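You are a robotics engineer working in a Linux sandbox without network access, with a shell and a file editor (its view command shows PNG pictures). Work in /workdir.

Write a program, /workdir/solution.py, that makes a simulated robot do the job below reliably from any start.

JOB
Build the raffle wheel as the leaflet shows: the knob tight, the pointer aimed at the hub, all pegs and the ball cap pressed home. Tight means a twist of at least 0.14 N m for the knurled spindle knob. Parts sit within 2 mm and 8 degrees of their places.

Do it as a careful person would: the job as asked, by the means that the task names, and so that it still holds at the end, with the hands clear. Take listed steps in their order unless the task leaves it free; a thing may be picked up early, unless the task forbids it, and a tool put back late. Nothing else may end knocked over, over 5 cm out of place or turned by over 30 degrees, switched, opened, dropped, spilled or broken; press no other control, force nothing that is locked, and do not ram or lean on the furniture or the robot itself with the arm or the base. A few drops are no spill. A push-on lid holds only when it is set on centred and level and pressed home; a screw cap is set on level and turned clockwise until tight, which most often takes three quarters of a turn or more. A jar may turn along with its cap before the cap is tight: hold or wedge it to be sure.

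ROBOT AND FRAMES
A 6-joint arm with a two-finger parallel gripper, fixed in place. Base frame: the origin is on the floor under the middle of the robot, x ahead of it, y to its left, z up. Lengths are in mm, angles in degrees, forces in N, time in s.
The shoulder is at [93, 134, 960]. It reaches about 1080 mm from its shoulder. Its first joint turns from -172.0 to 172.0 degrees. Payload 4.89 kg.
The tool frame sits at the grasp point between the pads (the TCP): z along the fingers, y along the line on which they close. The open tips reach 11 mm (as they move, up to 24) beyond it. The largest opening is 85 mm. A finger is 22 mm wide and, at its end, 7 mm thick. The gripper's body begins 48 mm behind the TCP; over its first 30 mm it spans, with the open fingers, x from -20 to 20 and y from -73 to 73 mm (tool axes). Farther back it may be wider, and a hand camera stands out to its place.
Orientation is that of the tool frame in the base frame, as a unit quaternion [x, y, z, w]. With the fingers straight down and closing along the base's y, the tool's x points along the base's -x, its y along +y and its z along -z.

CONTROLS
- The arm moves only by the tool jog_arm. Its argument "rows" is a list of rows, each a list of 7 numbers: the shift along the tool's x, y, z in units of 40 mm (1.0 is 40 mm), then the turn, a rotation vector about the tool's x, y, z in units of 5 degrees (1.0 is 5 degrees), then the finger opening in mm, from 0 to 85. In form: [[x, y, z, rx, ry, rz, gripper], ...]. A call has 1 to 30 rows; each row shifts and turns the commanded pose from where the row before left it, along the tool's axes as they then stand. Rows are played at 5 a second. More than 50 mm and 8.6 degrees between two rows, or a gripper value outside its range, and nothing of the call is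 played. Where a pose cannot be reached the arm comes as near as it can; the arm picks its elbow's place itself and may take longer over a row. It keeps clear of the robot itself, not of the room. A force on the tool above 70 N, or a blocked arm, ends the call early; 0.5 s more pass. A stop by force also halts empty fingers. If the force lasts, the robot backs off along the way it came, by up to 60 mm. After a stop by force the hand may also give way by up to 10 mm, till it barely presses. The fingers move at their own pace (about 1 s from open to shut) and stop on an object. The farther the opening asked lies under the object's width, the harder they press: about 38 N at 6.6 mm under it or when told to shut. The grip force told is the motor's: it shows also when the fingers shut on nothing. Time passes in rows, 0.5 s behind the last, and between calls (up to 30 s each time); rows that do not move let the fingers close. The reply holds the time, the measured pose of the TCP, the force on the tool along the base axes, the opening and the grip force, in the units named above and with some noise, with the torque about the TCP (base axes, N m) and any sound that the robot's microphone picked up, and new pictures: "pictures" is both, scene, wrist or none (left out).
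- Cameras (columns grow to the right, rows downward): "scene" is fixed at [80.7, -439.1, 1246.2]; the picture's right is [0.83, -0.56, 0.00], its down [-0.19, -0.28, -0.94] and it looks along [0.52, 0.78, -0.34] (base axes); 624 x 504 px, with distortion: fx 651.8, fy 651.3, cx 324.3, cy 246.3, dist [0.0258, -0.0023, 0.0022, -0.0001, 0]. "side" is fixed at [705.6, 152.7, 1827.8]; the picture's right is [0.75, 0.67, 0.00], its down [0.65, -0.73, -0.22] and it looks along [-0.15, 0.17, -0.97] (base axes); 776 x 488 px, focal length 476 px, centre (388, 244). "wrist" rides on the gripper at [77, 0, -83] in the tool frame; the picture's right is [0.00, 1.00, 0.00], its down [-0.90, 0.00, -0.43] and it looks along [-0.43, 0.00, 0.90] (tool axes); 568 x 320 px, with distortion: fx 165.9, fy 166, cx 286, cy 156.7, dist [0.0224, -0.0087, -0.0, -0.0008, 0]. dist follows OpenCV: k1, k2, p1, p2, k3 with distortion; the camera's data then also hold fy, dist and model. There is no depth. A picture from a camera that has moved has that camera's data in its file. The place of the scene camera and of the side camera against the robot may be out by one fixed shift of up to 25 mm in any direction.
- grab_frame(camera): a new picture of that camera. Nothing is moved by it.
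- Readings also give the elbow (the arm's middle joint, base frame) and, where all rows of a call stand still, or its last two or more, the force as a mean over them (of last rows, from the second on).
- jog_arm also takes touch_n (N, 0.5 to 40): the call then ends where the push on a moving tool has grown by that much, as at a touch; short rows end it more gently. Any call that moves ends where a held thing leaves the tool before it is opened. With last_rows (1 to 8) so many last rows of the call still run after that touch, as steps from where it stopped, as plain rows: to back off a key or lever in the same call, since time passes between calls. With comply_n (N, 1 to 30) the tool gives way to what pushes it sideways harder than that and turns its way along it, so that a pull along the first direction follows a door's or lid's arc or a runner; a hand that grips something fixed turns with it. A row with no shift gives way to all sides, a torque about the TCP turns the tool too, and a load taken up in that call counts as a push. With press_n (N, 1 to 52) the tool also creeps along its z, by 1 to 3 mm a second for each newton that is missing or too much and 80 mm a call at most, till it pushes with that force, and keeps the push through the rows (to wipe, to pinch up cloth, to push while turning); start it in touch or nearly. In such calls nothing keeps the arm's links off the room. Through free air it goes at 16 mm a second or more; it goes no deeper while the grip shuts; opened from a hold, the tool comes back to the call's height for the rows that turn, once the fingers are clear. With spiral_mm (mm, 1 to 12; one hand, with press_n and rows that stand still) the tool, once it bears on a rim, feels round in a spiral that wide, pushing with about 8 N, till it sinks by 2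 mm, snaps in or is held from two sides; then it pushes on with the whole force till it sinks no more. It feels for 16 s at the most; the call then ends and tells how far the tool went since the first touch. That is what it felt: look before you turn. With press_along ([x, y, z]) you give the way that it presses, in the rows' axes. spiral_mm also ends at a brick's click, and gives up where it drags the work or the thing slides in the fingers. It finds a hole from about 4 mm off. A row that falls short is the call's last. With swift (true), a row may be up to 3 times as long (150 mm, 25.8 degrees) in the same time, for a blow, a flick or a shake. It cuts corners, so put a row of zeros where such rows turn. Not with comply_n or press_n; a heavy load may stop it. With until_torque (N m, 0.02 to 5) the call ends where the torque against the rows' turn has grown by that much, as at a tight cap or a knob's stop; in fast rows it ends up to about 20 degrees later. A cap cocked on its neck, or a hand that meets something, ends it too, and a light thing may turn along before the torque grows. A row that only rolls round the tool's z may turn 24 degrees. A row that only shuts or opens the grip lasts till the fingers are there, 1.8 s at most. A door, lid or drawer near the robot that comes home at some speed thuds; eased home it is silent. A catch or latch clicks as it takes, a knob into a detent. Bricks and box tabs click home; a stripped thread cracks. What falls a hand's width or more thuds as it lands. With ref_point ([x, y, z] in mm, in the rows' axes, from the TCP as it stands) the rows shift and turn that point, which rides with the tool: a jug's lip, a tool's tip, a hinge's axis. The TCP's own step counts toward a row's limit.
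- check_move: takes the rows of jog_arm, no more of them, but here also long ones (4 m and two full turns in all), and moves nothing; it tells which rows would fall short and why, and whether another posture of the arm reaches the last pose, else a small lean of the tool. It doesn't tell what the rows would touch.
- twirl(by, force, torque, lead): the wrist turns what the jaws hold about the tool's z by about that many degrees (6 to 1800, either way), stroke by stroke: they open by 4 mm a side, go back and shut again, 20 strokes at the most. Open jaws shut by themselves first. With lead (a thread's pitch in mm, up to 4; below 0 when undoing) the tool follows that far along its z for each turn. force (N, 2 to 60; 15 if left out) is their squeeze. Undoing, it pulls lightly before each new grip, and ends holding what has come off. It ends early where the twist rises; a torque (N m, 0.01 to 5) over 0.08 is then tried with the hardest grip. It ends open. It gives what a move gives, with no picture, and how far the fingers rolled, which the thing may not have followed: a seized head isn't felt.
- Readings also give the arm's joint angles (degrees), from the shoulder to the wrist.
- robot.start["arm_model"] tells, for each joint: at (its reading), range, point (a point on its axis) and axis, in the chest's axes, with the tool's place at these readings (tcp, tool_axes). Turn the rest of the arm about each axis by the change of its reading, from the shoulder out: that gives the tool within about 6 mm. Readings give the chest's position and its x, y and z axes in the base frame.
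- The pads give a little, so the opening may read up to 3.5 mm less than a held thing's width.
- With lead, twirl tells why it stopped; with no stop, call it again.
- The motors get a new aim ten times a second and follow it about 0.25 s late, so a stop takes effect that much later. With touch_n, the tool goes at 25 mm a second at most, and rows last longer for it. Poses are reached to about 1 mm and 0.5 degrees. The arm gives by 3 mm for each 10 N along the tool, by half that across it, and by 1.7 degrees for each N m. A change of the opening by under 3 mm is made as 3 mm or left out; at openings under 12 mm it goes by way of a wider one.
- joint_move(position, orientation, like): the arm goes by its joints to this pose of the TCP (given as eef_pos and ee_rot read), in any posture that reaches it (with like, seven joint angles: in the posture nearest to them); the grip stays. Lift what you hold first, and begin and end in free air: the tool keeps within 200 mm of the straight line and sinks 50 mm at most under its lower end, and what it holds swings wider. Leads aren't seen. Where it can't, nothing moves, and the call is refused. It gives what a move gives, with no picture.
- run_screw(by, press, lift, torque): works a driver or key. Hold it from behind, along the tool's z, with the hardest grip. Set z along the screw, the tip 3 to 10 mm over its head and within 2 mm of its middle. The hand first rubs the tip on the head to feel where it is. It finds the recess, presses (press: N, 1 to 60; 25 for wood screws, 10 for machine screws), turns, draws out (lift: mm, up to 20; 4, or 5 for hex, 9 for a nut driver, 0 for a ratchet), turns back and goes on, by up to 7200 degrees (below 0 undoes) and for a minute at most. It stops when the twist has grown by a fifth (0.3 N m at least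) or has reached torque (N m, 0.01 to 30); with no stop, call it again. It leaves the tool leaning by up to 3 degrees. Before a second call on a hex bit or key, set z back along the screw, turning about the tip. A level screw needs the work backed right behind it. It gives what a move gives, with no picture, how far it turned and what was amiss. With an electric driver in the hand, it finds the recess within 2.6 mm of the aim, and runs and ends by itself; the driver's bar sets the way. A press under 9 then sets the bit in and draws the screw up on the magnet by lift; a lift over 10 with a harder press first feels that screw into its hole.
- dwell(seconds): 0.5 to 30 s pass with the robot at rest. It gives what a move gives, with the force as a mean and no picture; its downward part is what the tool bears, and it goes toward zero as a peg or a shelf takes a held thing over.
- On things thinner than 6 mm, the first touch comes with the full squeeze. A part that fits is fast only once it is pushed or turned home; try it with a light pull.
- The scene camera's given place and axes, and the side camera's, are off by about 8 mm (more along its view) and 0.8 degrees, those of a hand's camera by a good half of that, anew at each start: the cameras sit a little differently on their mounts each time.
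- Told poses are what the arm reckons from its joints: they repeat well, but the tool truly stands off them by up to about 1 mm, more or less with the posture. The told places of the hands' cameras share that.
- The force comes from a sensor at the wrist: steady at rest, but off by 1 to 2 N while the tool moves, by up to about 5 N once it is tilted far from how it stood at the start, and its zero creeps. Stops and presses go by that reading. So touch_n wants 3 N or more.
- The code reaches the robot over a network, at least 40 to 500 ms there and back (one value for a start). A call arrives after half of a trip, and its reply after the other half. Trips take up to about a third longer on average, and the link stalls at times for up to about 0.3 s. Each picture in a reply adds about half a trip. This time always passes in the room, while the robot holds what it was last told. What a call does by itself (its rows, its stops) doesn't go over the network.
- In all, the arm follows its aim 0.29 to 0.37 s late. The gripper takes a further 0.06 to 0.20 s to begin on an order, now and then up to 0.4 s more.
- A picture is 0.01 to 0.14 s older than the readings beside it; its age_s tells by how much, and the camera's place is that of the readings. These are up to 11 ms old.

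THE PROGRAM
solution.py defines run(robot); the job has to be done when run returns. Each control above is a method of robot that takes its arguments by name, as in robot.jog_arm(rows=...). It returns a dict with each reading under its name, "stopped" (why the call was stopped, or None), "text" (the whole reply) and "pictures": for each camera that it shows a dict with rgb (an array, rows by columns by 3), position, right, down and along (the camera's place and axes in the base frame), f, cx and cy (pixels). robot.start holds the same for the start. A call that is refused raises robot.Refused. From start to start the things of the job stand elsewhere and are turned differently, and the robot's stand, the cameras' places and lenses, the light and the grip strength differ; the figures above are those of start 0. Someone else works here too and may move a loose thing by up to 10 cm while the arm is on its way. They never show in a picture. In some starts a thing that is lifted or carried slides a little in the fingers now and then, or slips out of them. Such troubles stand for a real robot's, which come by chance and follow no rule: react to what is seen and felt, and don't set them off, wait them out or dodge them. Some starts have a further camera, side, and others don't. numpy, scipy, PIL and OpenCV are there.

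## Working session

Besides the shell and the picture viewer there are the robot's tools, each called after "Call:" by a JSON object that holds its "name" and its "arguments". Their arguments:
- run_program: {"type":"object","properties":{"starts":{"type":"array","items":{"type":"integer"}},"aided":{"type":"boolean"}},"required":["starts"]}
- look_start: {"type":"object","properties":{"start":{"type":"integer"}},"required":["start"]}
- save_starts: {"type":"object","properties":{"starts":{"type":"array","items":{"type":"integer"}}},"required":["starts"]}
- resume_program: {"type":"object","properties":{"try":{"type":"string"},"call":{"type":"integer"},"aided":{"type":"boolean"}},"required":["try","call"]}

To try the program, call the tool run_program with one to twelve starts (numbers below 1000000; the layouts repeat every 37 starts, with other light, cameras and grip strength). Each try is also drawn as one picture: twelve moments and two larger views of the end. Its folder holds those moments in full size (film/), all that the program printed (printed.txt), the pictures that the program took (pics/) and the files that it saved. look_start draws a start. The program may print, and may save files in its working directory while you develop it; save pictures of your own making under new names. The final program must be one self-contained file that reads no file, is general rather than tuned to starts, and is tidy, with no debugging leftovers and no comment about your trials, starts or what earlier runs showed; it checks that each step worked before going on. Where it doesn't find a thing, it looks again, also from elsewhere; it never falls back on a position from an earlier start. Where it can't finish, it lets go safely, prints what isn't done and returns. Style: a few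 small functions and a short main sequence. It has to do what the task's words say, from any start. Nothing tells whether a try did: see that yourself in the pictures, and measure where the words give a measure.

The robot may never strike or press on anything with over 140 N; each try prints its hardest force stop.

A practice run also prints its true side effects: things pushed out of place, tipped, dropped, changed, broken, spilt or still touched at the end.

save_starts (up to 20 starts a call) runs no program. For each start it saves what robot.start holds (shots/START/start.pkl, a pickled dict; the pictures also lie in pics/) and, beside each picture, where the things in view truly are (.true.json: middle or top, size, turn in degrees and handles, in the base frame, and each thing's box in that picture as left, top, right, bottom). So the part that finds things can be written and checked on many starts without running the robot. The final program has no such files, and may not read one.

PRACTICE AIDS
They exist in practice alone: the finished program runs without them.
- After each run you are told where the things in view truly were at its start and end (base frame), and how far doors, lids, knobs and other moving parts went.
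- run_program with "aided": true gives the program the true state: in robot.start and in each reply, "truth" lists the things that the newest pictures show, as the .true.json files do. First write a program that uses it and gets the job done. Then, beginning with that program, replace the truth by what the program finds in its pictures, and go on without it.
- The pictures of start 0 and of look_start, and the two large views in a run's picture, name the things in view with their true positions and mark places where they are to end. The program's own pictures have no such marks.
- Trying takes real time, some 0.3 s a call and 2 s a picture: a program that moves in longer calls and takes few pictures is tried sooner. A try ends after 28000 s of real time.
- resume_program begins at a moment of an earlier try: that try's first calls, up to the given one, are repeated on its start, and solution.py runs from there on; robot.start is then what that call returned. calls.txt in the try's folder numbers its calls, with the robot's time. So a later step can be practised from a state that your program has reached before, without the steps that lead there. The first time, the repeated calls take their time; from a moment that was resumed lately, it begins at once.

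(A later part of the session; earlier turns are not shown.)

```bash
cd /workdir && cat src/i_handle.py src/j_main.py
```

```text
# ---------------------------------------------------------------- picking up and laying down

def refresh(bench, views, thing, freedom=RESTING):
    """Measures a thing anew where it was last seen."""
    found = measure(bench, views, thing, freedom)
    dbg("  refresh", thing.kind, found.score, found.middle - thing.middle, turn_between(thing.pose, found.pose))
    if min(found.score, fit(views[-1:], found, ()).score + 0.1) < 0.4:
        raise Setback(f"the {thing.kind} is not where it was")
    bench.move(thing, found.pose @ inv(thing.pose))


def lower(arm, tool, force, stride):
    """Goes straight down to a pose, ending early at a touch; returns how far above the pose the tool is."""
    arm.glide(raised(tool, arm.pose[2, 3] - tool[2, 3] - 1.5), tool, stride=stride, touch_n=force)
    return arm.pose[2, 3] - tool[2, 3]


def reach_for(arm, bench, part, plan):
    """Brings the open fingers round a part, measuring its place on the way; beside a flat one they touch down."""
    arm.opening, views = widest_opening(bench.relief(without=part), part.pose @ plan.grip, plan.width), []
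    turn = 20 if part.lying or part.kind in SYMMETRY else FIXED
    for height, play in ((70, FIXED), (25, 0.5)):
        travel(arm, bench, raised(part.pose @ plan.grip, height), settle=0 if views else 6)
        views.append(arm.look())
        refresh(bench, views, part, (20, 20, play, FIXED, FIXED, turn))
    tool, hand = part.pose @ plan.grip, hand_points(arm.opening)
    gap = carry(tool, hand)[:, 2].min() - part.foot
    depth = gap + 4 if gap < 4 else 0
    if lower(arm, raised(tool, 5), 6, 5) > 2 or lower(arm, raised(tool, -depth), 4, 1.3) > depth + 2:
        raise Setback(f"the fingers met something on their way to the {part.kind}")
    if depth and arm.reply["stopped"]:
        dbg("  touched", carry(arm.pose, hand)[:, 2].min() - part.foot, part.foot - bench.table)
        part.pose = raised(part.pose, np.clip(carry(arm.pose, hand)[:, 2].min() - part.foot, -1.5, 1.5))
        refresh(bench, views, part, (20, 20, FIXED, FIXED, FIXED, turn))
        if part.foot > bench.table + 10:  # closing fingers must not bear on another part
            arm.shift(UP * (fingertip(plan.width) - fingertip(arm.opening) + 1.3))


def holding(arm):
    return arm.held is not None and abs(arm.reply["width"] - arm.held_width) < 4


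def check_hold(arm):
    if not holding(arm):
        raise Setback(f"the {arm.held.kind} is not in the fingers")


def take_hold(arm, bench, part, plan):
    if plan.cost == np.inf:
        raise Setback(f"there was no room to grip the {part.kind}")
    reach_for(arm, bench, part, plan)
    arm.fingers(0)
    arm.held = Thing(part.kind, pose(turn=turn_between(arm.pose, part.pose @ plan.grip) * (0, 1, 0)) @ inv(plan.grip))
    arm.held.pose[::2, 3] = (inv(arm.pose) @ part.pose)[::2, 3]  # across the pads the fingers centre and square it
    arm.taken_from, arm.held_width = part.pose, plan.width
    dbg("  grip", arm.reply["width"], arm.reply["force"], (arm.pose - part.pose @ plan.grip)[:3, 3])
    check_hold(arm)


def pick_up(arm, bench, part, plan):
    take_hold(arm, bench, part, plan)
    bench.things.remove(part)
    if part.foot < bench.table + 3:
        bench.vacated.append(part.middle)
    if not arm.shift(UP * 16, stride=5, touch_n=18):
        let_go(arm, bench, part)
        raise Setback(f"the {part.kind} did not come along")


def let_go(arm, bench, placed=None):
    """Opens and rises; placed is the part as it now rests."""
    arm.fingers(max(widest_opening(bench.relief(), arm.pose, arm.held_width), arm.opening))
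    arm.held = None
    bench.things += [placed] if placed else []
    arm.shift(UP * 8, UP * 30, stride=12)


def put_down(arm, bench, rest):
    tool = rest @ inv(arm.held.pose)
    travel(arm, bench, raised(tool, 14), settle=6)
    lower(arm, raised(tool, -1), 5, 2)
    check_hold(arm)
    bench.vacated = [place for place in bench.vacated if norm(place - rest[:3, 3]) > 50]
    let_go(arm, bench, Thing(arm.held.kind, rest))


def nudge(arm, bench, part):
    stroke = best_nudge(bench, part)
    dbg(" nudge", stroke and (stroke[0][:3, 3], stroke[-1][:3, 3], stroke[0][:3, 0]))
    if stroke:
        arm.opening = 0
        travel(arm, bench, raised(stroke[0], 25), settle=6)
        if lower(arm, stroke[0], 5, 3) < 2:
            arm.glide(stroke[-1], stride=2, touch_n=6)
        arm.shift(UP * 40, stride=10)


# ---------------------------------------------------------------- building in

def look_past_load(arm):
    """Notes whether the part has slid in the fingers, and returns the picture with the part masked."""
    check_hold(arm)
    view = arm.look()
    from_hand = copy(view)
    from_hand.pose = inv(arm.pose) @ view.pose
    swivel, least = (FIXED, 2.2) if arm.held.kind in SAG else (3, 1.2)  # degrees, and pixels that count as a slide
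    play = (1.5, FIXED, 1.5, FIXED, swivel, FIXED)
    found = surest(fit([from_hand], arm.held, reaches, play) for reaches in (NEAR, FAR))
    before, after = (from_hand.project(np.vstack(thing.solids)) for thing in (arm.held, found))
    dbg("  in hand", fit([from_hand], arm.held, ()).score, found.score, norm(after - before, axis=1).mean(), found.middle - arm.held.middle, turn_between(np.eye(4), found.pose @ inv(arm.held.pose))[1])
    fits_better = found.score > max(fit([from_hand], arm.held, ()).score + 0.1, 0.4)
    if fits_better and norm(after - before, axis=1).mean() > least:
        dbg("  SLID")
        arm.held = found
    for solid in arm.held.solids:
        view.hide(carry(arm.pose, solid))
    return view


def vantage(arm, bench, tool, point):
    """A tool pose shifted sideways to where the camera looks most steeply on a point, past hand and load."""
    view = look_past_load(arm)
    shifts = level_grid((0, 0, 0), 200, 20).reshape(-1, 3)
    marks = carry(arm.pose @ inv(tool), point + circle(12, 0) - shifts[:, None])
    hidden = 1 - sample(view.clear, view.project(marks)).mean(1)
    aslant = norm((tool @ inv(arm.pose) @ view.pose)[:2, 3] + shifts[:, :2] - point[:2], axis=1)
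    tools = [pose(shift) @ tool for shift in shifts]
    cost = bench.relief(wary=True).cost(tools, arm.reply["width"], 20, arm.held)[0]
    return tools[np.argmin(cost + 3000 * hidden + aslant + 0.3 * norm(shifts, axis=1))]


def fit_pin(view, base, kind):
    shifts = level_grid((0, 0, 0), 1.5, 1.5).reshape(-1, 3)
    return surest(fit([view], Thing(kind, pose(shift) @ base.pose), NEAR, SLIDING) for shift in shifts)


def find_pin(bench, view, kind):
    """Measures the base by its outline, and more finely by the top of the spindle or the post."""
    base = bench.one("base")
    seen = measure(bench, [deepcopy(view)], base)
    pin = surest(fit_pin(view, start, kind) for start in (base, seen))
    dbg("  pin", pin.score, (pin.pose - base.pose)[:3, 3], "base", seen.score, (seen.pose - base.pose)[:3, 3])
    if seen.score < 0.4 and pin.score < 0.53:
        raise Setback("the base is not where it was")
    bench.move(base, (pin if pin.score > 0.35 else seen).pose @ inv(base.pose))


def line_up(arm, bench, holder, seat):
    """Measures the seat and holds the part just over it; returns the tool's pose for the part at home."""
    pin = PINS.get(arm.held.kind)
    entry = SOLIDS[pin][-1][:, 2].max() - seat[2, 3] if pin else SHANK  # how far up the part meets its seat

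    def tool():
        return holder.pose @ seat @ inv(arm.held.pose)

    home = (holder.pose @ seat)[:3, 3]
    travel(arm, bench, vantage(arm, bench, raised(tool(), bench.table + 95 - home[2]), home + UP * entry), settle=6)
    view = look_past_load(arm)
    if pin:
        find_pin(bench, view, pin)
    else:
        refresh(bench, [view], holder, ROCKING)
    travel(arm, bench, raised(tool(), entry + 8), settle=6, guarded=True)
    views = [view, look_past_load(arm)]
    if not pin:
        refresh(bench, views, holder, ROCKING)
    return tool()


def slides_on(arm, tool, kind):
    """Lowers a loose part: the knob as far as its thread, a thin one only till the fingertips are nearly down."""
    end, enough = {"collar": (2, 8), "washer": (1.5, 3.5), "knob": (0, 10)}.get(kind, (-2, 2.2))
    for force in (5, 9):
        height = end + lower(arm, raised(tool, end), force + 3 * (kind == "wheel"), 2.5)
        dbg("   slide", force, height, arm.reply["force"])
        if height < enough:
            return True
    return False


def press(arm, tool, limit, deepest):
    """Goes down step by step till the part snaps in or resists; returns how far it sank under load."""
    unloaded, heights, push = arm.reply["force"][2], [], 0
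    while push < limit and arm.pose[2, 3] > tool[2, 3] + deepest and "snap" not in arm.heard and len(heights) < 25:
        if not arm.shift(-UP * np.clip((limit + 1 - push) / 4, 1.1, 2.5)):
            break
        push = arm.reply["force"][2] - unloaded
        heights += [arm.pose[2, 3]] * bool(heights or push > 2.5)
        dbg("   press", limit, arm.pose[2, 3] - tool[2, 3], push, arm.heard)
    return np.ptp(heights or [0])


def sinks_in(arm, tool, kind):
    """Tries a peg or the cap with a push that cannot slide it in the fingers; if it enters, it is pushed on."""
    force, doubt, beyond = (22, 4.5, 1) if arm.held else (48, 2.5, 3)
    unloaded = arm.reply["force"][2]
    if press(arm, tool, 8, -1) < 1.5 and arm.pose[2, 3] - tool[2, 3] > SHANK - SAG[kind] - doubt:
        return False
    press(arm, tool, force, -SAG[kind] - beyond)
    if kind == "cap" and "snap" not in arm.heard and arm.reply["force"][2] < unloaded + 3:
        raise Setback("the cap did not meet its pin")
    return True


def press_top(arm, bench, part):
    """Presses on a part's top with the shut fingertips."""
    top = carry(part.pose, UP * SOLIDS[part.kind][-1][:, 2].max())
    choices = list(product(range(0, 360, 30), (0, 15)))
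    tools = [hand_pose(top, yaw, lean) @ pose(-UP * fingertip(0)) for yaw, lean in choices]
    cost, joints = bench.relief(without=part).cost(tools, 0, 50)
    cost += [9 * lean for _, lean in choices] + 0.2 * np.nan_to_num(np.abs(joints - arm.joints).max(1))
    arm.opening, tool = 0, tools[np.argmin(cost + CHANCE.uniform(0, 20, len(tools)))]
    travel(arm, bench, raised(tool, 10), settle=6, guarded=True)
    sinks_in(arm, tool, part.kind)
    arm.shift(UP * 40, stride=10)


def straighten(arm, bench, peg):
    """Shuts the fingers on a peg that has jammed aslant, half way home."""
    peg.pose = raised(peg.pose, SHANK / 2)
    take_hold(arm, bench, peg, best_grip(arm, bench.relief(without=peg), peg, peg.pose[None]))
    let_go(arm, bench)
    peg.pose = raised(peg.pose, -SHANK / 2)


def press_home(arm, bench, part):
    home = part.pose
    for _ in range(4):
        press_top(arm, bench, part)
        if "snap" in arm.heard:
            part.pose = home
            return
        if part.kind == "peg":
            straighten(arm, bench, part)
    raise Setback(f"the {part.kind} did not snap home")


def tighten(arm):
    """Screws the held knob down till the wrist feels it tight."""
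    for _ in range(6):
        arm.reply = arm.robot.twirl(by=720, force=15, torque=0.2, lead=1.25)
        dbg("   twirl", arm.reply["stopped"])
        if arm.reply["stopped"]:
            break
    if "torque asked" not in str(arm.reply["stopped"]):
        raise Setback("the knob did not get tight")


def likeliest_offset(expected, misses, scale):
    """Where the seat most likely is, along and across the hand, given the offsets at which the part caught."""
    offsets = level_grid(expected, 3 * scale, 0.2 * scale).reshape(-1, 3)
    odds = np.exp(-norm((offsets - expected) / (1.5, 1.1, 1) / scale, axis=1) ** 2)
    for miss in misses:
        odds *= 1 - 0.9 * np.exp(-norm((offsets - miss) / scale, axis=1) ** 2)
    return offsets[odds.argmax()]


def feel_home(arm, bench, holder, seat):
    """Takes the held part home; where it catches, it is lifted off and tried a little to the side."""
    kind, misses = arm.held.kind, []
    goes_home, scale = (sinks_in, 1) if kind in SAG else (slides_on, 0.7)
    for _ in range(10):
        tool = line_up(arm, bench, holder, seat)
        above, axes = arm.pose[2, 3] - tool[2, 3], level(yaw=heading(tool[:, 1]) - 90)[:3, :3]
        expected = arm.offsets.setdefault((kind, round(tool[2, 0] / 0.4)), np.zeros(3))
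        aim = pose(axes @ likeliest_offset(expected, misses, scale)) @ tool
        for drop in (3, 4.7, 6.5):  # each step corrects the side error that the last one left
            arm.glide(raised(aim, above - drop), stride=2)
        offset = ((arm.pose - tool) @ arm.held.pose)[:3, 3] @ axes * (1, 1, 0)
        dbg("   aimed", ((arm.pose - aim) @ arm.held.pose)[:3, 3])
        arm.heard = ""
        is_home = goes_home(arm, aim, kind)
        dbg("   try", offset[0], offset[1], is_home, ((arm.pose - aim) @ arm.held.pose)[:3, 3], arm.reply["force"])
        check_hold(arm)
        if is_home:
            expected += (offset - expected) / (2 if misses else 4)
            return
        misses.append(offset)
        arm.shift(UP * (tool[2, 3] + above - arm.pose[2, 3]), stride=6)
    raise Setback(f"the {kind} did not go home")


def confirm(arm, bench, part):
    """Looks whether a loose-fitting part sits on its pin, as the base may have been shifted at the last moment."""
    view, base = arm.look(), bench.one("base")
    seen, pin = fit([view], part), fit_pin(view, base, PINS[part.kind])
    under = pin if pin.score > 0.5 else fit([hide_others(bench, view, base)], base)
    dbg("  confirm", seen.score, pin.score, under.score, (seen.pose - under.pose @ pose(SEATS[part.kind]))[:3, 3], turn_between(part.pose, seen.pose)[2])
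    if min(seen.score, under.score) < 0.3 or apart(seen.pose, under.pose @ pose(SEATS[part.kind])) > 6:
        raise Setback(f"the {part.kind} was not seen in its place")


def build_in(arm, bench, holder, seat):
    """Fits the held part; it counts as built in only once that has been felt, heard or seen."""
    feel_home(arm, bench, holder, seat)
    part = Thing(arm.held.kind, holder.pose @ seat)
    if part.kind == "knob":
        tighten(arm)
    let_go(arm, bench, part)
    if part.kind in SAG and "snap" not in arm.heard:
        press_home(arm, bench, part)
    if part.kind not in ("knob", *SAG):
        confirm(arm, bench, part)
    part.on = holder


def fasten_in_place(arm, bench, part):
    """Finishes a knob or cap that is on its pin already, as pulling it off might lift the base."""
    base, arm.heard = bench.one("base"), ""
    if part.kind == "knob":
        take_hold(arm, bench, part, best_delivery(arm, bench.relief(without=part), part, part.pose[None]))
        tighten(arm)
        let_go(arm, bench)
    part.pose = base.pose @ pose(SEATS[part.kind])
    if part.kind == "cap":
        press_home(arm, bench, part)
    part.on = base


def make_room_for_pointer(arm, bench):
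    """Turns the wheel by its hub, if need be, till the pointer's tongue fits between two pegs."""
    base, wheel = bench.one("base"), bench.one("wheel")
    for _ in range(3):
        refresh(bench, [look_at(arm, bench, wheel.middle)], wheel, ROCKING)
        error = wrap(heading(base.pose[:, 0]) - heading(wheel.pose[:, 0]), 30)
        dbg("  wheel off by", error)
        if abs(error) < 7:
            return
        plan = best_grip(arm, bench.relief(without=wheel), wheel, wheel.pose[None] @ level(yaw=error))
        take_hold(arm, bench, wheel, plan)
        motion = about(wheel.middle, np.r_[0, 0, 0, 0, 0, error])
        arm.follow([motion @ arm.pose], touch_n=8)
        bench.move(wheel, motion)
        let_go(arm, bench)
    raise Setback("a peg stands in the pointer's way")


def advance(arm, bench, kind):
    """Builds in one part of a kind, or lays it where it can be gripped for that. Stray pegs come first."""
    if kind == "pointer":
        make_room_for_pointer(arm, bench)
    holder, seats = homes(bench, kind)
    loose = [part for part in bench.all(kind) if not part.built_in]
    for part in sorted(loose, key=lambda part: (part.on is not None, part.foot < bench.table + 10, -part.score)):
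        if kind in ("knob", "cap") and part.upright and apart(part.pose, holder.pose @ seats[0]) < 4:
            return fasten_in_place(arm, bench, part)
        plan = best_delivery(arm, bench.relief(without=part), part, holder.pose @ seats)
        dbg(kind, part.middle, part.lying, "cost", plan.cost)
        if plan.cost < np.inf:
            pick_up(arm, bench, part, plan)
            return build_in(arm, bench, holder, inv(holder.pose) @ plan.goal)
        plan = best_stopover(arm, bench, part, holder.pose @ seats)
        dbg(" stopover", plan.cost)
        if plan.cost < np.inf:
            pick_up(arm, bench, part, plan)
            return put_down(arm, bench, plan.goal)
    if not loose:
        raise Setback(f"no {kind} was found")
    nudge(arm, bench, CHANCE.choice(loose))
    raise Setback(f"there was no room to grip the {kind}")


# ---------------------------------------------------------------- the job

def free_hand(arm, bench):
    """Lays down what the hand holds, and rises."""
    try:
        if holding(arm):
            return put_down(arm, bench, arm.taken_from)
    except Setback as setback:
        print(f"Could not lay the part down: {setback}")
    let_go(arm, bench)


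def run(robot):
    arm, bench = Arm(robot), Bench()
    setbacks, surveyed = [], False
    for _ in range(100):
        steps = bench.steps_left()
        if not steps or setbacks.count(steps) >= 6:
            break
        try:
            if not arm.errors.all():
                get_bearings(arm, bench, len(setbacks))
            if not surveyed:
                survey(arm, bench, len(setbacks))
                surveyed = True
            else:
                advance(arm, bench, steps[0])
        except (Setback, robot.Refused) as setback:
            print(f"Setback: {setback}")
            dbg("SETBACK", setback)
            setbacks, surveyed = setbacks + [steps], False
            free_hand(arm, bench)
    arm.shift(UP * 60)
    print(f"Not done: {', '.join(bench.steps_left())}" if bench.steps_left() else "The raffle wheel is built.")
```

```bash
cd /workdir && cat src/f_bench.py src/g_survey.py
```

```text
# ---------------------------------------------------------------- keeping clear

CELL, MAP_REACH = 2, 1300
MAST = block(150, 170, 0, 2000, -300)  # the robot's own body, behind the arm


class Bench:
    """What is known of the table and of the things on it."""

    def __init__(self):
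        self.table = 750.0  # a table's usual height, until it is measured
        self.leaflet = [block(MAP_REACH, MAP_REACH, 0, self.table + LEAFLET_TOP)]  # anywhere, until it is found
        self.things = []
        self.vacated = []  # places on the table where parts lay

    def all(self, kind):
        return [thing for thing in self.things if thing.kind == kind]

    def one(self, kind):
        return self.all(kind)[0]

    def missing(self, kind):
        return max(ORDER.count(kind) - len(self.all(kind)), 0)

    def steps_left(self):
        built = [thing.kind for thing in self.things if thing.built_in]
        return [kind for number, kind in enumerate(ORDER) if ORDER[:number].count(kind) >= built.count(kind)]

    def move(self, thing, motion):
        thing.pose = motion @ thing.pose
        for rider in self.things:
            if rider.on is thing:
                self.move(rider, motion)

    def relief(self, without=None, wary=False):
        """A wary relief allows for things having been shifted since they were seen."""
        solids = [solid for thing in self.things if thing is not without for solid in thing.solids]
        solids += [carry(base.pose, block(180, 105, 0, 82, 75)) for base in self.all("base") if wary]
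        return Relief(self.table + 40 * wary, [MAST] + self.leaflet + solids)

    def ground(self, beyond):
        """A relief in which the table ends that far beyond the places where things have been seen."""
        solids = self.leaflet + [solid for thing in self.things for solid in thing.solids]
        top = np.vstack([beyond * circle(1, 0) + (x, y, self.table) for x, y, _ in np.vstack(solids + self.vacated)])
        return Relief(0, [top, MAST] + solids)


class Relief:
    """Height maps of the table top, in which everything is widened by a margin."""

    def __init__(self, table, solids):
        heights = np.full((2 * MAP_REACH // CELL,) * 2, table, np.float32)
        for solid in sorted(solids, key=lambda solid: solid[:, 2].max()):
            cv2.fillConvexPoly(heights, cv2.convexHull(self.cells(solid)), max(solid[:, 2].max(), table))
        self.maps = {margin: cv2.dilate(heights, cv2.getStructuringElement(cv2.MORPH_ELLIPSE, (margin + 1,) * 2))
                     for margin in (0, 2, 4, 6, 12)}
        self.maps[50] = cv2.dilate(heights, np.ones((51, 51)))

    @staticmethod
    def cells(points):
        return ((points[..., :2] + MAP_REACH) / CELL + 0.5).clip(0, 2 * MAP_REACH // CELL - 1).astype(np.int32)

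    def height(self, points, margin):
        cells = self.cells(points)
        return self.maps[margin][cells[..., 1], cells[..., 0]]

    def depth(self, points, margin):
        """How deep the lowest of the points lies in anything."""
        return (self.height(points, margin) - points[..., 2]).max(-1)

    def check(self, tools, hand, margins):
        """For tool poses: the joint angles, and for each margin how deep hand or arm would be in anything."""
        tools = np.array(tools)
        joints, links = postures(tools)
        points = hand @ tools[:, :3, :3].transpose(0, 2, 1) + tools[:, None, :3, 3]
        return joints, np.maximum([self.depth(points, margin) for margin in margins], self.depth(links - 72 * UP, 50))

    def cost(self, tools, opening, headroom=0, held=None):
        """How cramped each tool pose is; infinite where it collides or, with that much headroom, is out of reach."""
        joints, depths = self.check(tools, hand_points(opening, held), (0, 2, 6, 12))
        above = postures(raised(np.array(tools), headroom))[0]
        stretched, folded = 30 - np.minimum(joints, above)[:, 2], np.maximum(joints, above)[:, 2] - 140
        twisted = np.abs(joints[:, 5]) - 160
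        cost = [100, 60, 15] @ (depths[1:] > 0) + 2 * np.maximum(stretched, folded).clip(0) + 12 * twisted.clip(0)
        return np.where((depths[0] < 0) & (folded < 14), cost, np.inf), joints


@cache
def box_surface(box):
    grid = np.array(list(product(*(np.linspace(low, high, int((high - low) / 12) + 2) for low, high in box))))
    return grid[(grid[:, :, None] == np.array(box)).any((1, 2))]


def hand_points(opening, held=None):
    """Points over the surface of the hand and of what it holds, in the tool frame."""
    return np.vstack([box_surface(box) for box in hand_boxes(opening)] + (held.solids if held else []))


def arcs(start, goal):
    """Ways between two tool poses: turning either way round, and drawing in or straightening up on the way."""
    yaws = [heading(tool[:3, 1]) - 90 for tool in (start, goal)]
    leans = [turn_between(hand_pose(UP, yaw, 0), tool) for yaw, tool in zip(yaws, (start, goal))]
    inward = unit((SHOULDER - (start + goal)[:3, 3] / 2) * (1, 1, 0))
    short = wrap(yaws[1] - yaws[0])
    for draw, straighten, turn in product((0, 100, -100, 220, -220), (0, 1), (short, short - np.copysign(360, short))):
        swing = np.hypot(turn, norm(leans[1] - leans[0]) + straighten * 3 * max(map(norm, leans)))
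        rows = int(max(np.hypot(norm((goal - start)[:3, 3]), 3.2 * draw) / 41, swing / 8.2)) + 1
        yield [hand_pose(((1 - t) * start + t * goal)[:3, 3] + inward * draw * np.sin(np.pi * t), yaws[0] + t * turn, 0)
               @ pose(turn=((1 - t) * leans[0] + t * leans[1]) * (1 - straighten * np.sin(np.pi * t)))
               for t in np.linspace(0, 1, 2 * rows + 1)]


def best_route(arm, bench, goal):
    """The shortest path over everything to a pose or above it; empty if there is none."""
    relief, best, least = bench.relief(wary=apart(arm.pose, goal) > 60), [], np.inf
    hand = hand_points(max(arm.opening, arm.reply["width"]), arm.held)
    for path in map(np.array, sorted(arcs(arm.pose, goal), key=len)):
        if len(path) > least:
            break
        needed = path[:, 2, 3] + relief.check(path, hand, (12,))[1][0] + 12
        ramps = needed - 8 * np.maximum(np.abs(np.subtract.outer(*[range(len(path))] * 2)) - 3, 0)
        path[:, 2, 3] = np.maximum(path[:, 2, 3], ramps.max(1))
        joints = postures(path)[0][1:]
        joints = joints[np.isfinite(joints[:9, 0]).argmax():]  # the arm may begin just outside its usual range
        cost = len(path) + max(needed.max() - bench.table - 160, 0) / 4
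        if cost < least and np.abs(np.diff(joints, axis=0, prepend=[arm.joints])).max() < 45:
            best, least = [path[0]] * (2 if path[0, 2, 3] > arm.pose[2, 3] + 4 else 0) + list(path[2::2]), cost
    return best


def travel(arm, bench, goal, settle=0, guarded=False):
    """Goes to a pose and comes down on it, at least by settle; if guarded, a touch ends the descent."""
    over = best_route(arm, bench, raised(goal, settle))
    if not over:  # by way of an easy posture, high up
        swing, *_, roll = np.nanmean([arm.joints, postures(goal[None])[0][0]], 0)
        arm.follow(best_route(arm, bench, forward((swing, 20, 80, 100, 90, roll))))
        over = best_route(arm, bench, raised(goal, settle))
    if not over:
        raise Setback("there is no free way for the arm")
    fall = over[-1][2, 3] - goal[2, 3]
    down = [raised(goal, height) for height in (fall, fall / 2, min(fall / 4, 3), 0) if fall > 2]
    if not (arm.follow(over) and arm.follow(down[1:], 5, touch_n=10) if guarded else arm.follow(over + down)):
        raise Setback(arm.reply["stopped"] or "the arm fell short")


def viewpoints(arm, bench, point, distance):
    """Tool poses that show a point just past the fingers, the steepest and nearest views first."""
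    eye = CAMERA + distance * unit(np.array([-0.26, 0, 1]))
    choices = list(product(range(0, 360, 15), (10, -5, -17, -30, -42, -55)))
    tools = [hand_pose(point, yaw, lean) @ pose(-eye) for yaw, lean in choices]
    cost, joints = bench.relief(wary=True).cost(raised(np.array(tools), -10), arm.opening, 50)
    cost += [abs(lean + 17) for _, lean in choices] + 0.2 * np.nan_to_num(np.abs(joints - arm.joints).max(1))
    return [tools[i] for i in np.argsort(cost) if cost[i] < np.inf]


def look_at(arm, bench, point):
    """A picture of a point, from farther off or less steeply where the arm cannot do better."""
    for inward, distance in ((0, 230), (0, 300), (100, 230), (200, 300)):
        tools = viewpoints(arm, bench, point + inward * unit((SHOULDER - point) * (1, 1, 0)), distance)
        if tools:
            travel(arm, bench, tools[0])
            break
    return arm.look()


# ---------------------------------------------------------------- looking round

def overview(arm, bench, bearing, radius):
    bearing = np.clip(bearing, -90, 105)  # farther round, the arm meets the robot's body
    place = carry(level(SHOULDER * (1, 1, 0), bearing), (radius, 0, bench.table + LEAFLET_TOP + 40))
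    travel(arm, bench, hand_pose(place, bearing + 90, -12))
    return arm.look()


def sweep(arm, bench, attempt):
    """Pictures from high up, along an arc over the base."""
    way = (bench.one("base").middle - SHOULDER)[:2]
    radius = np.clip(norm(way) - 50, 480, 700)
    bearings = heading(way) + np.degrees(np.linspace(-400, 400, 8) / radius) * (1 + 0.15 * (attempt % 3))
    if heading(arm.pose[:3, 3] - SHOULDER) > heading(way):
        bearings = bearings[::-1]
    return [overview(arm, bench, bearing, radius) for bearing in bearings]


def locate(bench, views, kind, sure=0.45):
    """Finds the base, the wheel or the rack in the pictures and notes its place; tells whether it was found."""
    known = bench.all(kind)
    found = [fit(nearest_views(views, thing.middle), thing, FAR) for thing in known]
    if not found or found[0].score < 0.6:
        height = known[0].pose[2, 3] if known and known[0].on else bench.table
        others = [thing.solids[0] for thing in bench.things if thing.kind in LARGE[:LARGE.index(kind)]]
        below = np.mean([view.pose[:3, 3] for view in views], 0)
        found += find(views, ways_to_lie(kind, height), Relief(height, others), below, 750, 8)
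    dbg(kind, np.array([t.score for t in found]))
    best = surest(found)
    if not best or best.score < sure:
        return False
    if known:
        bench.move(known[0], best.pose @ inv(known[0].pose))
    else:
        bench.things.append(best)
    return True


def locate_all(bench, views, kinds, sure=0.45):
    for kind in kinds:
        if not locate(bench, views, kind, sure):
            raise Setback(f"the {kind} was not found")


def views_round(arm, bench, point, count, distance=220):
    """Pictures of a point from sides as unlike as the arm can reach."""
    def novelty(tool):
        return min(norm(turn_between(tool, other)) + 100 * norm((tool - other)[:3, 2]) for other in chosen)

    tools = viewpoints(arm, bench, point, distance) + viewpoints(arm, bench, point, distance + 50)
    chosen = tools[:1]
    for _ in tools[1:count]:
        chosen.append(max(tools, key=novelty))
    views = []
    for tool in sorted(chosen, key=lambda tool: -arm.joints[5] * postures(tool[None])[0][0, 5]):
        travel(arm, bench, tool)
        views.append(arm.look())
    return views or [look_at(arm, bench, point)]


def place_camera(arm, views):
    """Measures roughly where the camera sits, from the open fingers, which stand out in the mean of the pictures."""
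    blend = copy(views[0])
    blend.rgb, blend.clear, blend.pose = np.mean([view.rgb for view in views], 0), np.ones_like(blend.clear), arm.mount
    starts = [Thing("fingers", pose(shift)) for shift in product((-5, 0, 5), repeat=3)]
    fingers = surest(fit([blend], start, FAR, (20, 20, 20, FIXED, FIXED, FIXED)) for start in starts)
    dbg("fingers", fingers.score, -fingers.pose[:3, 3] @ arm.mount[:3, :3])
    if fingers.score > 0.5:
        arm.errors[:3] = -fingers.pose[:3, 3] @ arm.mount[:3, :3]
    return [view.correct(arm.errors) for view in views]


def calibrate(arm, bench):
    """Measures the errors of camera and joints, and the table's height, from pictures of the lying wheel."""
    wheel, spread = bench.one("wheel"), np.repeat((40, 6, 2.5), (3, 3, 4))
    views = views_round(arm, bench, wheel.middle, 8)
    locate_all(bench, views[-1:], ["wheel"], sure=0.35)

    def motion(guess):
        return about(wheel.middle, np.r_[guess[10:13], 0, 0, guess[13]])

    def gaps(guess, matches):
        pixels = [misfit(view.correct(guess[:10]), matched, motion(guess)) for view, matched in zip(views, matches)]
        return np.concatenate(pixels + 30 * [guess[:10] / spread])

    for reach in (7, 4, 2.5, 1.5, 1.2):
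        matches = [match(view.correct(arm.errors), wheel, reach) for view in views]
        best = least_squares(gaps, np.r_[arm.errors, np.zeros(4)], loss="soft_l1", f_scale=reach / 6, args=[matches]).x
        arm.errors, wheel.pose = best[:10], motion(best) @ wheel.pose
    dbg("cal", arm.errors.round(2), wheel.pose[2, 3], [round(float(fit([view], wheel, ()).score), 2) for view in views])
    if fit(views, wheel, ()).score < 0.7:
        arm.errors = np.zeros(10)
        raise Setback("the pictures of the wheel do not agree")
    bench.table = bench.one("base").pose[2, 3] = wheel.pose[2, 3]


def get_bearings(arm, bench, attempt):
    """Finds base, wheel and leaflet, beginning where the scene camera looks, and calibrates the hand camera."""
    scene = arm.robot.start["pictures"]["scene"]
    eye, along = np.array(scene["position"]), np.array(scene["along"])
    aim = heading(eye + along * (bench.table - eye[2]) / along[2] - SHOULDER)
    bench.things = []
    if not any(locate(bench, [overview(arm, bench, aim + offset + 7 * attempt, 520)], "base")
               for offset in (0, 20, -20, 40, -40, 60, -60, 80, -80)):
        raise Setback("the base was not found")
    views = place_camera(arm, sweep(arm, bench, attempt))
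    locate_all(bench, views, ("base", "wheel"), sure=0.2)
    bench.leaflet = find_leaflet(views, bench.table)
    calibrate(arm, bench)


def standing_pegs(views, holder, holes):
    """The peg that best fits the pictures, for each hole."""
    pegs = []
    for hole in holes:
        peg = Thing("peg", holder.pose @ pose(hole - SHANK * UP), on=holder)
        near = nearest_views(views, peg.middle)
        peg = fit(near, peg, (2, 1.5), SLIDING)
        pegs.append(replace(peg, score=peg.score - 0.3 * (holder.kind == "rack" and stands_out(near, peg) < 0.1)))
    dbg("standing", holder.kind, np.sort([peg.score for peg in pegs]))
    return pegs


def note_threaded_part(bench, views, kind):
    """A part that slipped from the fingers may have fallen onto its pin, and even home."""
    base = bench.one("base")
    home = base.pose @ pose(SEATS[kind])
    part = surest(fit(views, Thing(kind, raised(home, height)), NEAR, (1, 1, 5, FIXED, FIXED, 5))
                  for height in range(0, 50, 4))
    dbg("threaded", kind, part.score, stands_out(views, part), (part.pose - home)[:3, 3])
    if part.score > 0.55 and (kind in LARGE or stands_out(views, part) > 0.1) and apart(part.pose, home) < 4:
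        is_home = part.foot < home[2, 3] + 2 and kind not in ("knob", "cap")
        bench.things = [thing for thing in bench.things if thing.kind != kind]
        bench.things.append(replace(part, pose=home, on=base) if is_home else part)


def note_pegs(bench, views, pegs_in):
    """Notes the pegs in the rack, those that were pressed into the wheel, and any that stands proud of it."""
    wheel = bench.one("wheel")
    home, *higher = (standing_pegs(views, wheel, WHEEL_HOLES + UP * height) for height in (0, SHANK / 2, SHANK))
    holes = sorted(zip(home, map(surest, zip(*higher))), key=lambda pegs: pegs[1].score - 2 * pegs[0].score)
    bench.things += [peg for peg, _ in holes[:pegs_in]]
    bench.things += [replace(proud, on=None) for _, proud in holes[pegs_in:] if wheel.on and proud.score > 0.45]
    bench.things += [peg for peg in standing_pegs(views, bench.one("rack"), RACK_HOLES) if peg.score > 0.45]


def hide_others(bench, view, thing):
    """Masks what stands higher than a thing's foot and nearer to the camera, or on it."""
    eye = view.pose[:3, 3]
    for other in bench.things:
        if other.on is thing or other not in (thing, thing.on) and norm(other.middle - eye) < norm(thing.middle - eye):
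            for solid in other.solids:
                if solid[:, 2].max() > thing.solids[0][:, 2].max() - 3:
                    view.hide(solid)
    return view


def measure(bench, views, thing, freedom=RESTING):
    views = [hide_others(bench, view, thing) for view in views]
    return surest(fit(views, thing, reaches, freedom) for reaches in (NEAR, FAR))


def examine(arm, bench, thing):
    """What a doubtful find turns out to be from close by; it may be a part that has toppled."""
    views, ground = views_round(arm, bench, thing.middle, 3, 180), bench.relief()
    found = [measure(bench, deepcopy(views), thing)] if thing.foot > bench.table + 10 else []
    for tilt in TILTS[thing.kind]:
        found += find(views, ways_to_lie(thing.kind, thing.foot, tilt), ground, thing.middle, 40, 1, 7)
    dbg(" examine", thing.kind, thing.score, thing.middle, [(round(part.score, 2), round(part.pose[2, 2], 1)) for part in found])
    return surest(part for part in found if ground.height(part.middle, 0) < part.middle[2]) or replace(thing, score=0)


def note_finds(arm, bench, found, sure=1.0):
    """Lists the best finds of a part that is missed; those that score less than sure are first examined."""
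    def is_new(part):
        known = bench.things + mistaken
        return bench.missing(part.kind) and all(norm(part.middle - other.middle) > 11 for other in known)

    mistaken = []
    for guess in ranked(found):
        if is_new(guess) and len(mistaken) < 3:
            part = guess if guess.score > sure else examine(arm, bench, guess)
            if is_new(part) and part.score > 0.54:
                bench.things.append(part)
            else:
                mistaken.append(guess)


def note_loose_parts(arm, bench, views, fallen):
    """Looks on the table for the parts not accounted for; one kind may have fallen over."""
    ground, middle = bench.ground(250), bench.one("base").middle
    for kind in filter(bench.missing, TILTS):
        tilts, most = TILTS[kind] if kind == fallen else TILTS[kind][:1], 4 + 2 * bench.missing(kind)
        found = [part for tilt in tilts
                 for part in find(views, ways_to_lie(kind, bench.table, tilt), ground, middle, 750, most)]
        dbg(kind, bench.missing(kind), np.sort([t.score for t in found])[::-1][:bench.missing(kind) + 2])
        note_finds(arm, bench, found, 1 if tilts[1:] else 0.62)


def hunt(arm, bench, views, kind):
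    """Searches on for a part: on base, wheel and rack, and then from close by all over the table."""
    ground, rack, found = bench.ground(250), bench.one("rack"), []
    for top, tilt in product(map(bench.one, LARGE), TILTS[kind]):
        found += comb(views, ways_to_lie(kind, top.solids[0][:, 2].max(), tilt), ground, top.middle)
    dbg("comb", np.sort([t.score for t in found])[::-1][:4])
    note_finds(arm, bench, [part for part in found if part.score > 0.45])
    places = level_grid((*rack.middle[:2] + CHANCE.uniform(-90, 90, 2), bench.table), 900, 180).reshape(-1, 3)
    places = places[np.abs(bench.ground(50).height(places, 0) - bench.table) < 3]
    for place in sorted(places, key=lambda place: -norm(place - rack.middle)):
        if bench.missing(kind):
            close = views_round(arm, bench, place, 2)
            found = [part for tilt in TILTS[kind]
                     for part in find(close, ways_to_lie(kind, bench.table, tilt), ground, place, 240, 3, 7)]
            dbg("hunt", place, np.sort([t.score for t in found])[::-1][:4])
            note_finds(arm, bench, [part for part in found if part.score > 0.45])


def survey(arm, bench, attempt):
    """Looks over the whole table, from other places at each attempt, and lists what is on it."""
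    pegs_in, due = sum(peg.built_in for peg in bench.all("peg")), bench.steps_left()[0]
    views = sweep(arm, bench, attempt)
    locate_all(bench, views, ["base"])
    base = bench.one("base")
    close = views_round(arm, bench, base.middle, 3)
    locate_all(bench, close, ["base"], sure=0.25)
    bench.things = [thing for thing in bench.things if thing.kind in LARGE or thing.on is base]
    if attempt and due != "peg":
        note_threaded_part(bench, close, due)
    views += close
    locate_all(bench, views, ["wheel", "rack"])
    rack = bench.one("rack")
    row = heading(rack.middle - base.middle) + 25 * attempt
    for thing, radius, angles in ((base, 190, (90, 230, 290)), (rack, 150, (-144, -72, 0, 72, 144))):
        views += [look_at(arm, bench, carry(level(thing.middle, row + angle), (radius, 0, 0))) for angle in angles]
    note_pegs(bench, views, pegs_in)
    note_loose_parts(arm, bench, views, due if attempt else None)
    if attempt and bench.missing(due):
        hunt(arm, bench, views, due)
    dbg_bench(arm, bench)
```

```bash
cd /workdir && cat src/a_geo.py src/b_kit.py src/c_arm.py
```

```text
"""Builds the raffle wheel: collar, wheel, washer, knob, twelve pegs, pillar, pointer and ball cap.

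Things are found by their colour and measured by fitting their outlines to the hand camera's pictures.
Lengths are in mm, angles in degrees and forces in N; a pose is a 4 x 4 matrix in the base frame.
"""
from copy import copy, deepcopy
from dataclasses import dataclass, replace
from functools import cache
from itertools import combinations, product

import cv2
import numpy as np
from numpy.linalg import inv, norm
from scipy.optimize import least_squares
from scipy.spatial.transform import Rotation


class Setback(Exception):
    """An attempt did not work; the step may be tried again."""


# ---------------------------------------------------------------- geometry

UP = np.array([0.0, 0.0, 1.0])


def pose(place=(0, 0, 0), turn=(0, 0, 0)):
    """The pose at a place, turned by a rotation vector."""
    result = np.eye(4)
    result[:3, :3] = cv2.Rodrigues(np.radians(np.array(turn, float)))[0]
    result[:3, 3] = place
    return result


def level(place=(0, 0, 0), yaw=0):
    return pose(place, UP * yaw)


def hand_pose(place, yaw, lean):
    """Fingers down, then leaning towards the heading yaw; a lean below zero raises the camera."""
    return level(place, yaw) @ pose(turn=(0, 180 - lean, 0))


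def raised(frame, height):
    return pose(UP * height) @ frame


def carry(frame, points):
    return np.asarray(points) @ frame[:3, :3].T + frame[:3, 3]


def unit(vector):
    return vector / (norm(vector, axis=-1, keepdims=True) + 1e-9)


def heading(vector):
    return np.degrees(np.arctan2(vector[1], vector[0]))


def wrap(angle, period=360):
    return (angle + period / 2) % period - period / 2


def turn_between(first, second):
    return Rotation.from_matrix(first[:3, :3].T @ second[:3, :3]).as_rotvec(degrees=True)


def apart(first, second):
    """The level distance between two poses."""
    return norm(first[:2, 3] - second[:2, 3])


def circle(radius, z, x=0, y=0):
    angle = np.linspace(0, 2 * np.pi, 21 + int(radius))
    return np.column_stack([x + radius * np.cos(angle), y + radius * np.sin(angle), z + 0 * angle])


def square(half_x, half_y, z, x=0):
    return np.array([[x + i * half_x, j * half_y, z] for i, j in ((1, 1), (-1, 1), (-1, -1), (1, -1), (1, 1))], float)


def lathe(*profile):
    return np.vstack([circle(radius, z) for radius, z in profile])


def block(half_x, half_y, bottom, top, x=0):
    return np.vstack([square(half_x, half_y, bottom, x), square(half_x, half_y, top, x)])


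# ---------------------------------------------------------------- the kit

# A thing's frame lies at its foot, on its bore, with z up as it is built in. The base's x runs from spindle to post.
BASE_TOP, DISC_TOP, POST_X, SHANK = 20.4, 11.5, 150, 9
WHEEL_HOLES = np.array([carry(level(yaw=15 + 30 * k), (98, 0, DISC_TOP)) for k in range(12)])
RACK_HOLES = np.array([(x, y, 15) for x in (-69, -23, 23, 69) for y in (-46, 0, 46)], float)
ORDER = ["collar", "wheel", "washer", "knob"] + 12 * ["peg"] + ["pillar", "pointer", "cap"]
SEATS = {"collar": (0, 0, 20.4), "wheel": (0, 0, 30.4), "washer": (0, 0, 62.4), "knob": (0, 0, 68),
         "pillar": (POST_X, 0, 20.4), "pointer": (POST_X, 0, 50.4), "cap": (POST_X, 0, 60.4)}
PINS = {kind: "post" if x else "spindle" for kind, (x, _, _) in SEATS.items()}
SAG = {"peg": 4, "cap": 0}  # the parts that snap in, and how far their seat gives way under the push
SYMMETRY = {"pointer": 360, "pillar": 90, "wheel": 30}  # the other parts are round
TILTS = {  # at which a small part can come to rest, the usual one first; the least mistakable parts lead
    "collar": (0, 90), "pointer": (0,), "pillar": (0, 90), "knob": (0, 47, 90, 180),
    "washer": (0,), "cap": (0, 84, 180), "peg": (90,),
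}
GRIPS = {  # how high on its axis a part is held, how far below that the fingers reach, its width, and the best lean
    "collar": (7, 6, 32, 0), "wheel": (24, 10, 40, 0), "washer": (4, 3, 30, 0), "knob": (11.5, 7, 30, 0),
    "peg": (28, 14, 12, -35), "pillar": (21, 12, 26, -5), "pointer": (7, 6, 26, 0), "cap": (14, 8, 18, -20),
}

SOLIDS = {  # convex pieces
    "base": [block(155, 125, 0, BASE_TOP, 25), lathe((5, 20), (5, 67)), lathe((4, 67), (4, 79), (3, 80)),
             block(4.8, 4.8, 20, 60, POST_X), lathe((3.6, 60), (3.6, 68)) + (POST_X, 0, 0)],
    "rack": [block(88, 65, 0, 15)],
    "collar": [lathe((16, 0), (16, 10))],
    "wheel": [lathe((110, 0), (110, DISC_TOP)), lathe((20, DISC_TOP), (20, 32))],
    "washer": [lathe((15, 0), (15, 5))],
    "knob": [lathe((9, 0), (9, 6.5)), lathe((15, 6.5), (15, 16.5), (8, 19.2), (1, 20))],
    "peg": [lathe((2.2, 0), (3, 1), (3, SHANK)), lathe((6, SHANK), (6, 24), (5.6, 31.5), (4.3, 33))],
    "pillar": [block(13, 13, 0, 30)],
    "pointer": [block(13, 13, 0, 10), np.vstack([block(0, 9.5, 0, 10, -13), block(0, 3.5, 0, 10, -36)]),
                block(11.5, 1.2, 0, 10, -47.5)],
    "cap": [lathe((7.5, 0), (7.5, 9)),
            lathe(*[(9 * np.cos(a), 14 + 9 * np.sin(a)) for a in np.linspace(-0.6, 1.5, 9)])],
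    "fingers": [np.array([(i * x, side * y, z) for i in (1, -1) for y in (43.3, 49.4)  # wide open, in the tool frame
                          for x, z in ((9.3, 11), (11.4, 0), (11.4, -26))]) for side in (1, -1)],
    "spindle": [lathe((5, 66.5), (4.5, 68)), lathe((3.5, 68), (3.5, 80))],  # its bright top only
    "post": [block(4.8, 4.8, 59, 59.5, POST_X), lathe((3.6, 59.5), (3.6, 69)) + (POST_X, 0, 0)],
}
MARKS = {  # lines on upper faces
    "base": [],
    "rack": [circle(3.6, z, x, y) for x, y, z in RACK_HOLES],
    "collar": [circle(6, 10)],
    "wheel": [circle(2.75, z, x, y) for x, y, z in WHEEL_HOLES]
             + [hole * [(0.35, 0.35, 1), (0.94, 0.94, 1)] for hole in WHEEL_HOLES],
    "washer": [circle(5.4, 5)],
    "pillar": [square(5.5, 5.5, 30)],
    "pointer": [square(5.5, 5.5, 10)],
    "spindle": [circle(3.3, 80)],
    "post": [circle(3.5, 69, POST_X)],
}
UNDERSIDES = {"knob": [circle(9, 0), circle(4, 0)], "cap": [circle(3.8, 0)], "pillar": [square(5.5, 5.5, 0)]}


@dataclass(eq=False)
class Thing:
    kind: str
    pose: np.ndarray
    score: float = 0.0
    on: object = None  # the Thing that it is fitted to

    @property
    def solids(self):
        sunk = self.kind == "peg" and self.on is not None
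        return [carry(self.pose, solid) for solid in SOLIDS[self.kind][sunk:]]

    @property
    def upright(self):
        return self.pose[2, 2] > 0.9

    @property
    def lying(self):
        return abs(self.pose[2, 2]) < 0.7

    @property
    def built_in(self):
        return self.on is not None and self.on.kind != "rack"

    @property
    def foot(self):
        return np.vstack(self.solids)[:, 2].min()

    @property
    def middle(self):
        points = np.vstack(SOLIDS[self.kind])
        return carry(self.pose, (points.min(0) + points.max(0)) / 2)

    def over(self, place):
        """The same thing, slid level till its middle is over a place."""
        return Thing(self.kind, pose((place - self.middle) * (1, 1, 0)) @ self.pose)


def at_rest(kind, place, yaw, tilt):
    """A thing on a level top, with its middle over a place."""
    thing = Thing(kind, level(yaw=yaw) @ pose(turn=(0, -tilt, 0)))
    return Thing(kind, pose(place - np.r_[thing.middle[:2], thing.foot]) @ thing.pose)


# ---------------------------------------------------------------- the arm

SHOULDER = np.array([60.0, 0.0, 960.0])  # on the first joint's axis
UPPER_ARM, FOREARM, SIDESTEP, WRIST, HAND = 425.0, 392.0, 134.0, 100.0, 242.1
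JOINT_RANGE = np.array([[-106, -10, 10, -60, 20, -174], [102, 108, 160, 268, 160, 174]])
PAD = 11  # half a finger's width
CAMERA = np.array([77, 0, -83])  # in the tool frame


def forward(joints):
    q1, q2, q3, q4, q5, q6 = np.radians(joints)
    out, side = np.array([np.cos(q1), np.sin(q1), 0]), np.array([-np.sin(q1), np.cos(q1), 0])
    upper, fore, link = (np.sin(a) * out + np.cos(a) * UP for a in (q2, q2 + q3, q2 + q3 - q4 + np.pi / 2))
    z = np.sin(q5) * np.cross(side, link) + np.cos(q5) * side
    x = np.sin(q6) * np.cross(link, z) - np.cos(q6) * link
    place = SHOULDER + UPPER_ARM * upper + FOREARM * fore + SIDESTEP * side + WRIST * link + HAND * z
    return np.vstack([np.column_stack([x, np.cross(z, x), z, place]), (0, 0, 0, 1)])


def postures(tools):
    """For an array of tool poses: the joint angles (nan where out of reach) and points along wrist and forearm."""
    x, z = tools[:, :3, 0], tools[:, :3, 2]
    wrist = tools[:, :3, 3] - HAND * z - SHOULDER
    with np.errstate(invalid="ignore"):
        q1 = np.arctan2(wrist[:, 1], wrist[:, 0]) - np.arcsin(SIDESTEP / norm(wrist[:, :2], axis=1))
        out = np.column_stack([np.cos(q1), np.sin(q1), 0 * q1])
        side = np.cross(UP, out)
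        pitch = np.arctan2(-(z * out).sum(1), -z[:, 2])
        link = np.cos(pitch)[:, None] * out - np.sin(pitch)[:, None] * UP
        end = wrist - WRIST * link - SIDESTEP * side
        q3 = np.arccos(((end ** 2).sum(1) - UPPER_ARM ** 2 - FOREARM ** 2) / (2 * UPPER_ARM * FOREARM))
    q2 = np.arctan2((end * out).sum(1), end[:, 2]) - np.arctan2(FOREARM * np.sin(q3), UPPER_ARM + FOREARM * np.cos(q3))
    q6 = np.arctan2((x * np.cross(link, z)).sum(1), -(x * link).sum(1))
    joints = np.degrees(np.column_stack([q1, q2, q3, q2 + q3 - pitch, np.arccos((z * side).sum(1)), q6]))
    within = ((joints > JOINT_RANGE[0]) & (joints < JOINT_RANGE[1])).all(1) & ((wrist * out).sum(1) > 120)
    joints[~within] = np.nan
    elbow = UPPER_ARM * (np.sin(q2)[:, None] * out + np.cos(q2)[:, None] * UP)
    links = [wrist + 60 * z, wrist - 20 * z, wrist - WRIST * link, end + 60 * side, end, 0.7 * end + 0.3 * elbow]
    return joints, np.nan_to_num(np.stack(links, 1)) + SHOULDER


def fingertip(opening):
    """How far the fingers reach beyond the grasp point."""
    return np.interp(opening, (14, 30, 45, 60, 85), (24.5, 24.0, 22.2, 18.8, 11.3))


def hand_boxes(opening):
    """Fingers, body and camera as (x, y, z) ranges in the tool frame."""
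    gap, tip = opening / 2, fingertip(opening)
    finger = [((-PAD, PAD), (gap, gap + 7.5), (tip - 38, tip)),
              ((-7.5, 7.5), (gap + 2, gap + 12), (tip - 10, tip - 5)),
              ((-7.5, 7.5), (gap + 2, gap + 15), (tip - 19, tip - 10)),
              ((-14, 14), (gap + 2, gap + 15), (tip - 45, tip - 19)),
              ((-20, 20), (gap + 2, gap + 30), (tip - 62, tip - 42)),
              ((-20, 20), (4 + gap / 2, 62 + gap / 4), (-78, tip - 62))]
    mirrored = [(x, (-y[1], -y[0]), z) for x, y, z in finger]
    body = [((-40, 40), (-42, 42), (-150, -72)),
            ((-60, -35), (-30, 30), (-120, -70)),
            ((40, 101), (-19, 19), (-113, -75))]
    return finger + mirrored + body


def trued(joints, errors):
    """The small motion that takes a told pose to the real one, given the zero errors of four joints."""
    return forward(joints + np.r_[0, errors[6:], 0]) @ inv(forward(joints))


class Arm:
    def __init__(self, robot):
        self.robot, self.reply = robot, robot.start
        self.mount = inv(self.told) @ View(robot.start["pictures"]["wrist"]).pose  # the camera in the tool frame
        self.errors = np.zeros(10)  # of the camera's mount (shift, turn) and of four joints' zeros
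        self.opening, self.heard = 85.0, ""
        self.held = None  # a Thing, with its pose in the tool frame
        self.held_width, self.taken_from = 0.0, None
        self.offsets = {}  # for each kind and lean: how far off their aim the parts went home

    @property
    def joints(self):
        return np.delete(self.reply["joint angles"], 2)

    @property
    def told(self):
        return pose(self.reply["eef_pos"], Rotation.from_quat(self.reply["ee_rot"]).as_rotvec(degrees=True))

    @property
    def pose(self):
        return trued(self.joints, self.errors) @ self.told

    def play(self, steps, **options):
        """Plays steps (shift and turn in the tool's axes); tells whether they all ran."""
        rows = [[*(np.asarray(step) / (40, 40, 40, 5, 5, 5)).tolist(), float(self.opening)] for step in steps]
        for first in range(0, len(rows), 30):
            self.reply = self.robot.jog_arm(rows=rows[first:first + 30], **options)
            self.heard += str(self.reply.get("heard", ""))
            if self.reply["stopped"] or "out of reach" in self.reply["text"]:
                return False
        return True

    def follow(self, path, stride=45.0, **options):
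        steps, here = [], self.pose
        for goal in path:
            count = int(max(norm(goal[:3, 3] - here[:3, 3]) / stride, norm(turn_between(here, goal)) / 8.4)) + 1
            shift, turn = (goal[:3, 3] - here[:3, 3]) / count, turn_between(here, goal) / count
            for _ in range(count):
                steps.append(np.r_[shift @ here[:3, :3], turn])
                here = here @ pose(steps[-1][:3], turn)
        return self.play(steps, **options)

    def shift(self, *legs, **options):
        return self.follow([pose(total) @ self.pose for total in np.cumsum(legs, axis=0)], **options)

    def glide(self, *goals, **options):
        """Shifts the load's foot or the fingertips through poses; the wrist would stick on a slight turn."""
        tip = self.held.pose[:3, 3] if self.held else UP * fingertip(self.opening)
        return self.follow([pose(carry(goal, tip) - carry(self.pose, tip)) @ self.pose for goal in goals], **options)

    def fingers(self, opening):
        self.opening = opening
        self.play([np.zeros(6)])

    def look(self):
        picture = self.robot.grab_frame(camera="wrist")["pictures"]["wrist"]
        return View(picture, self)
```

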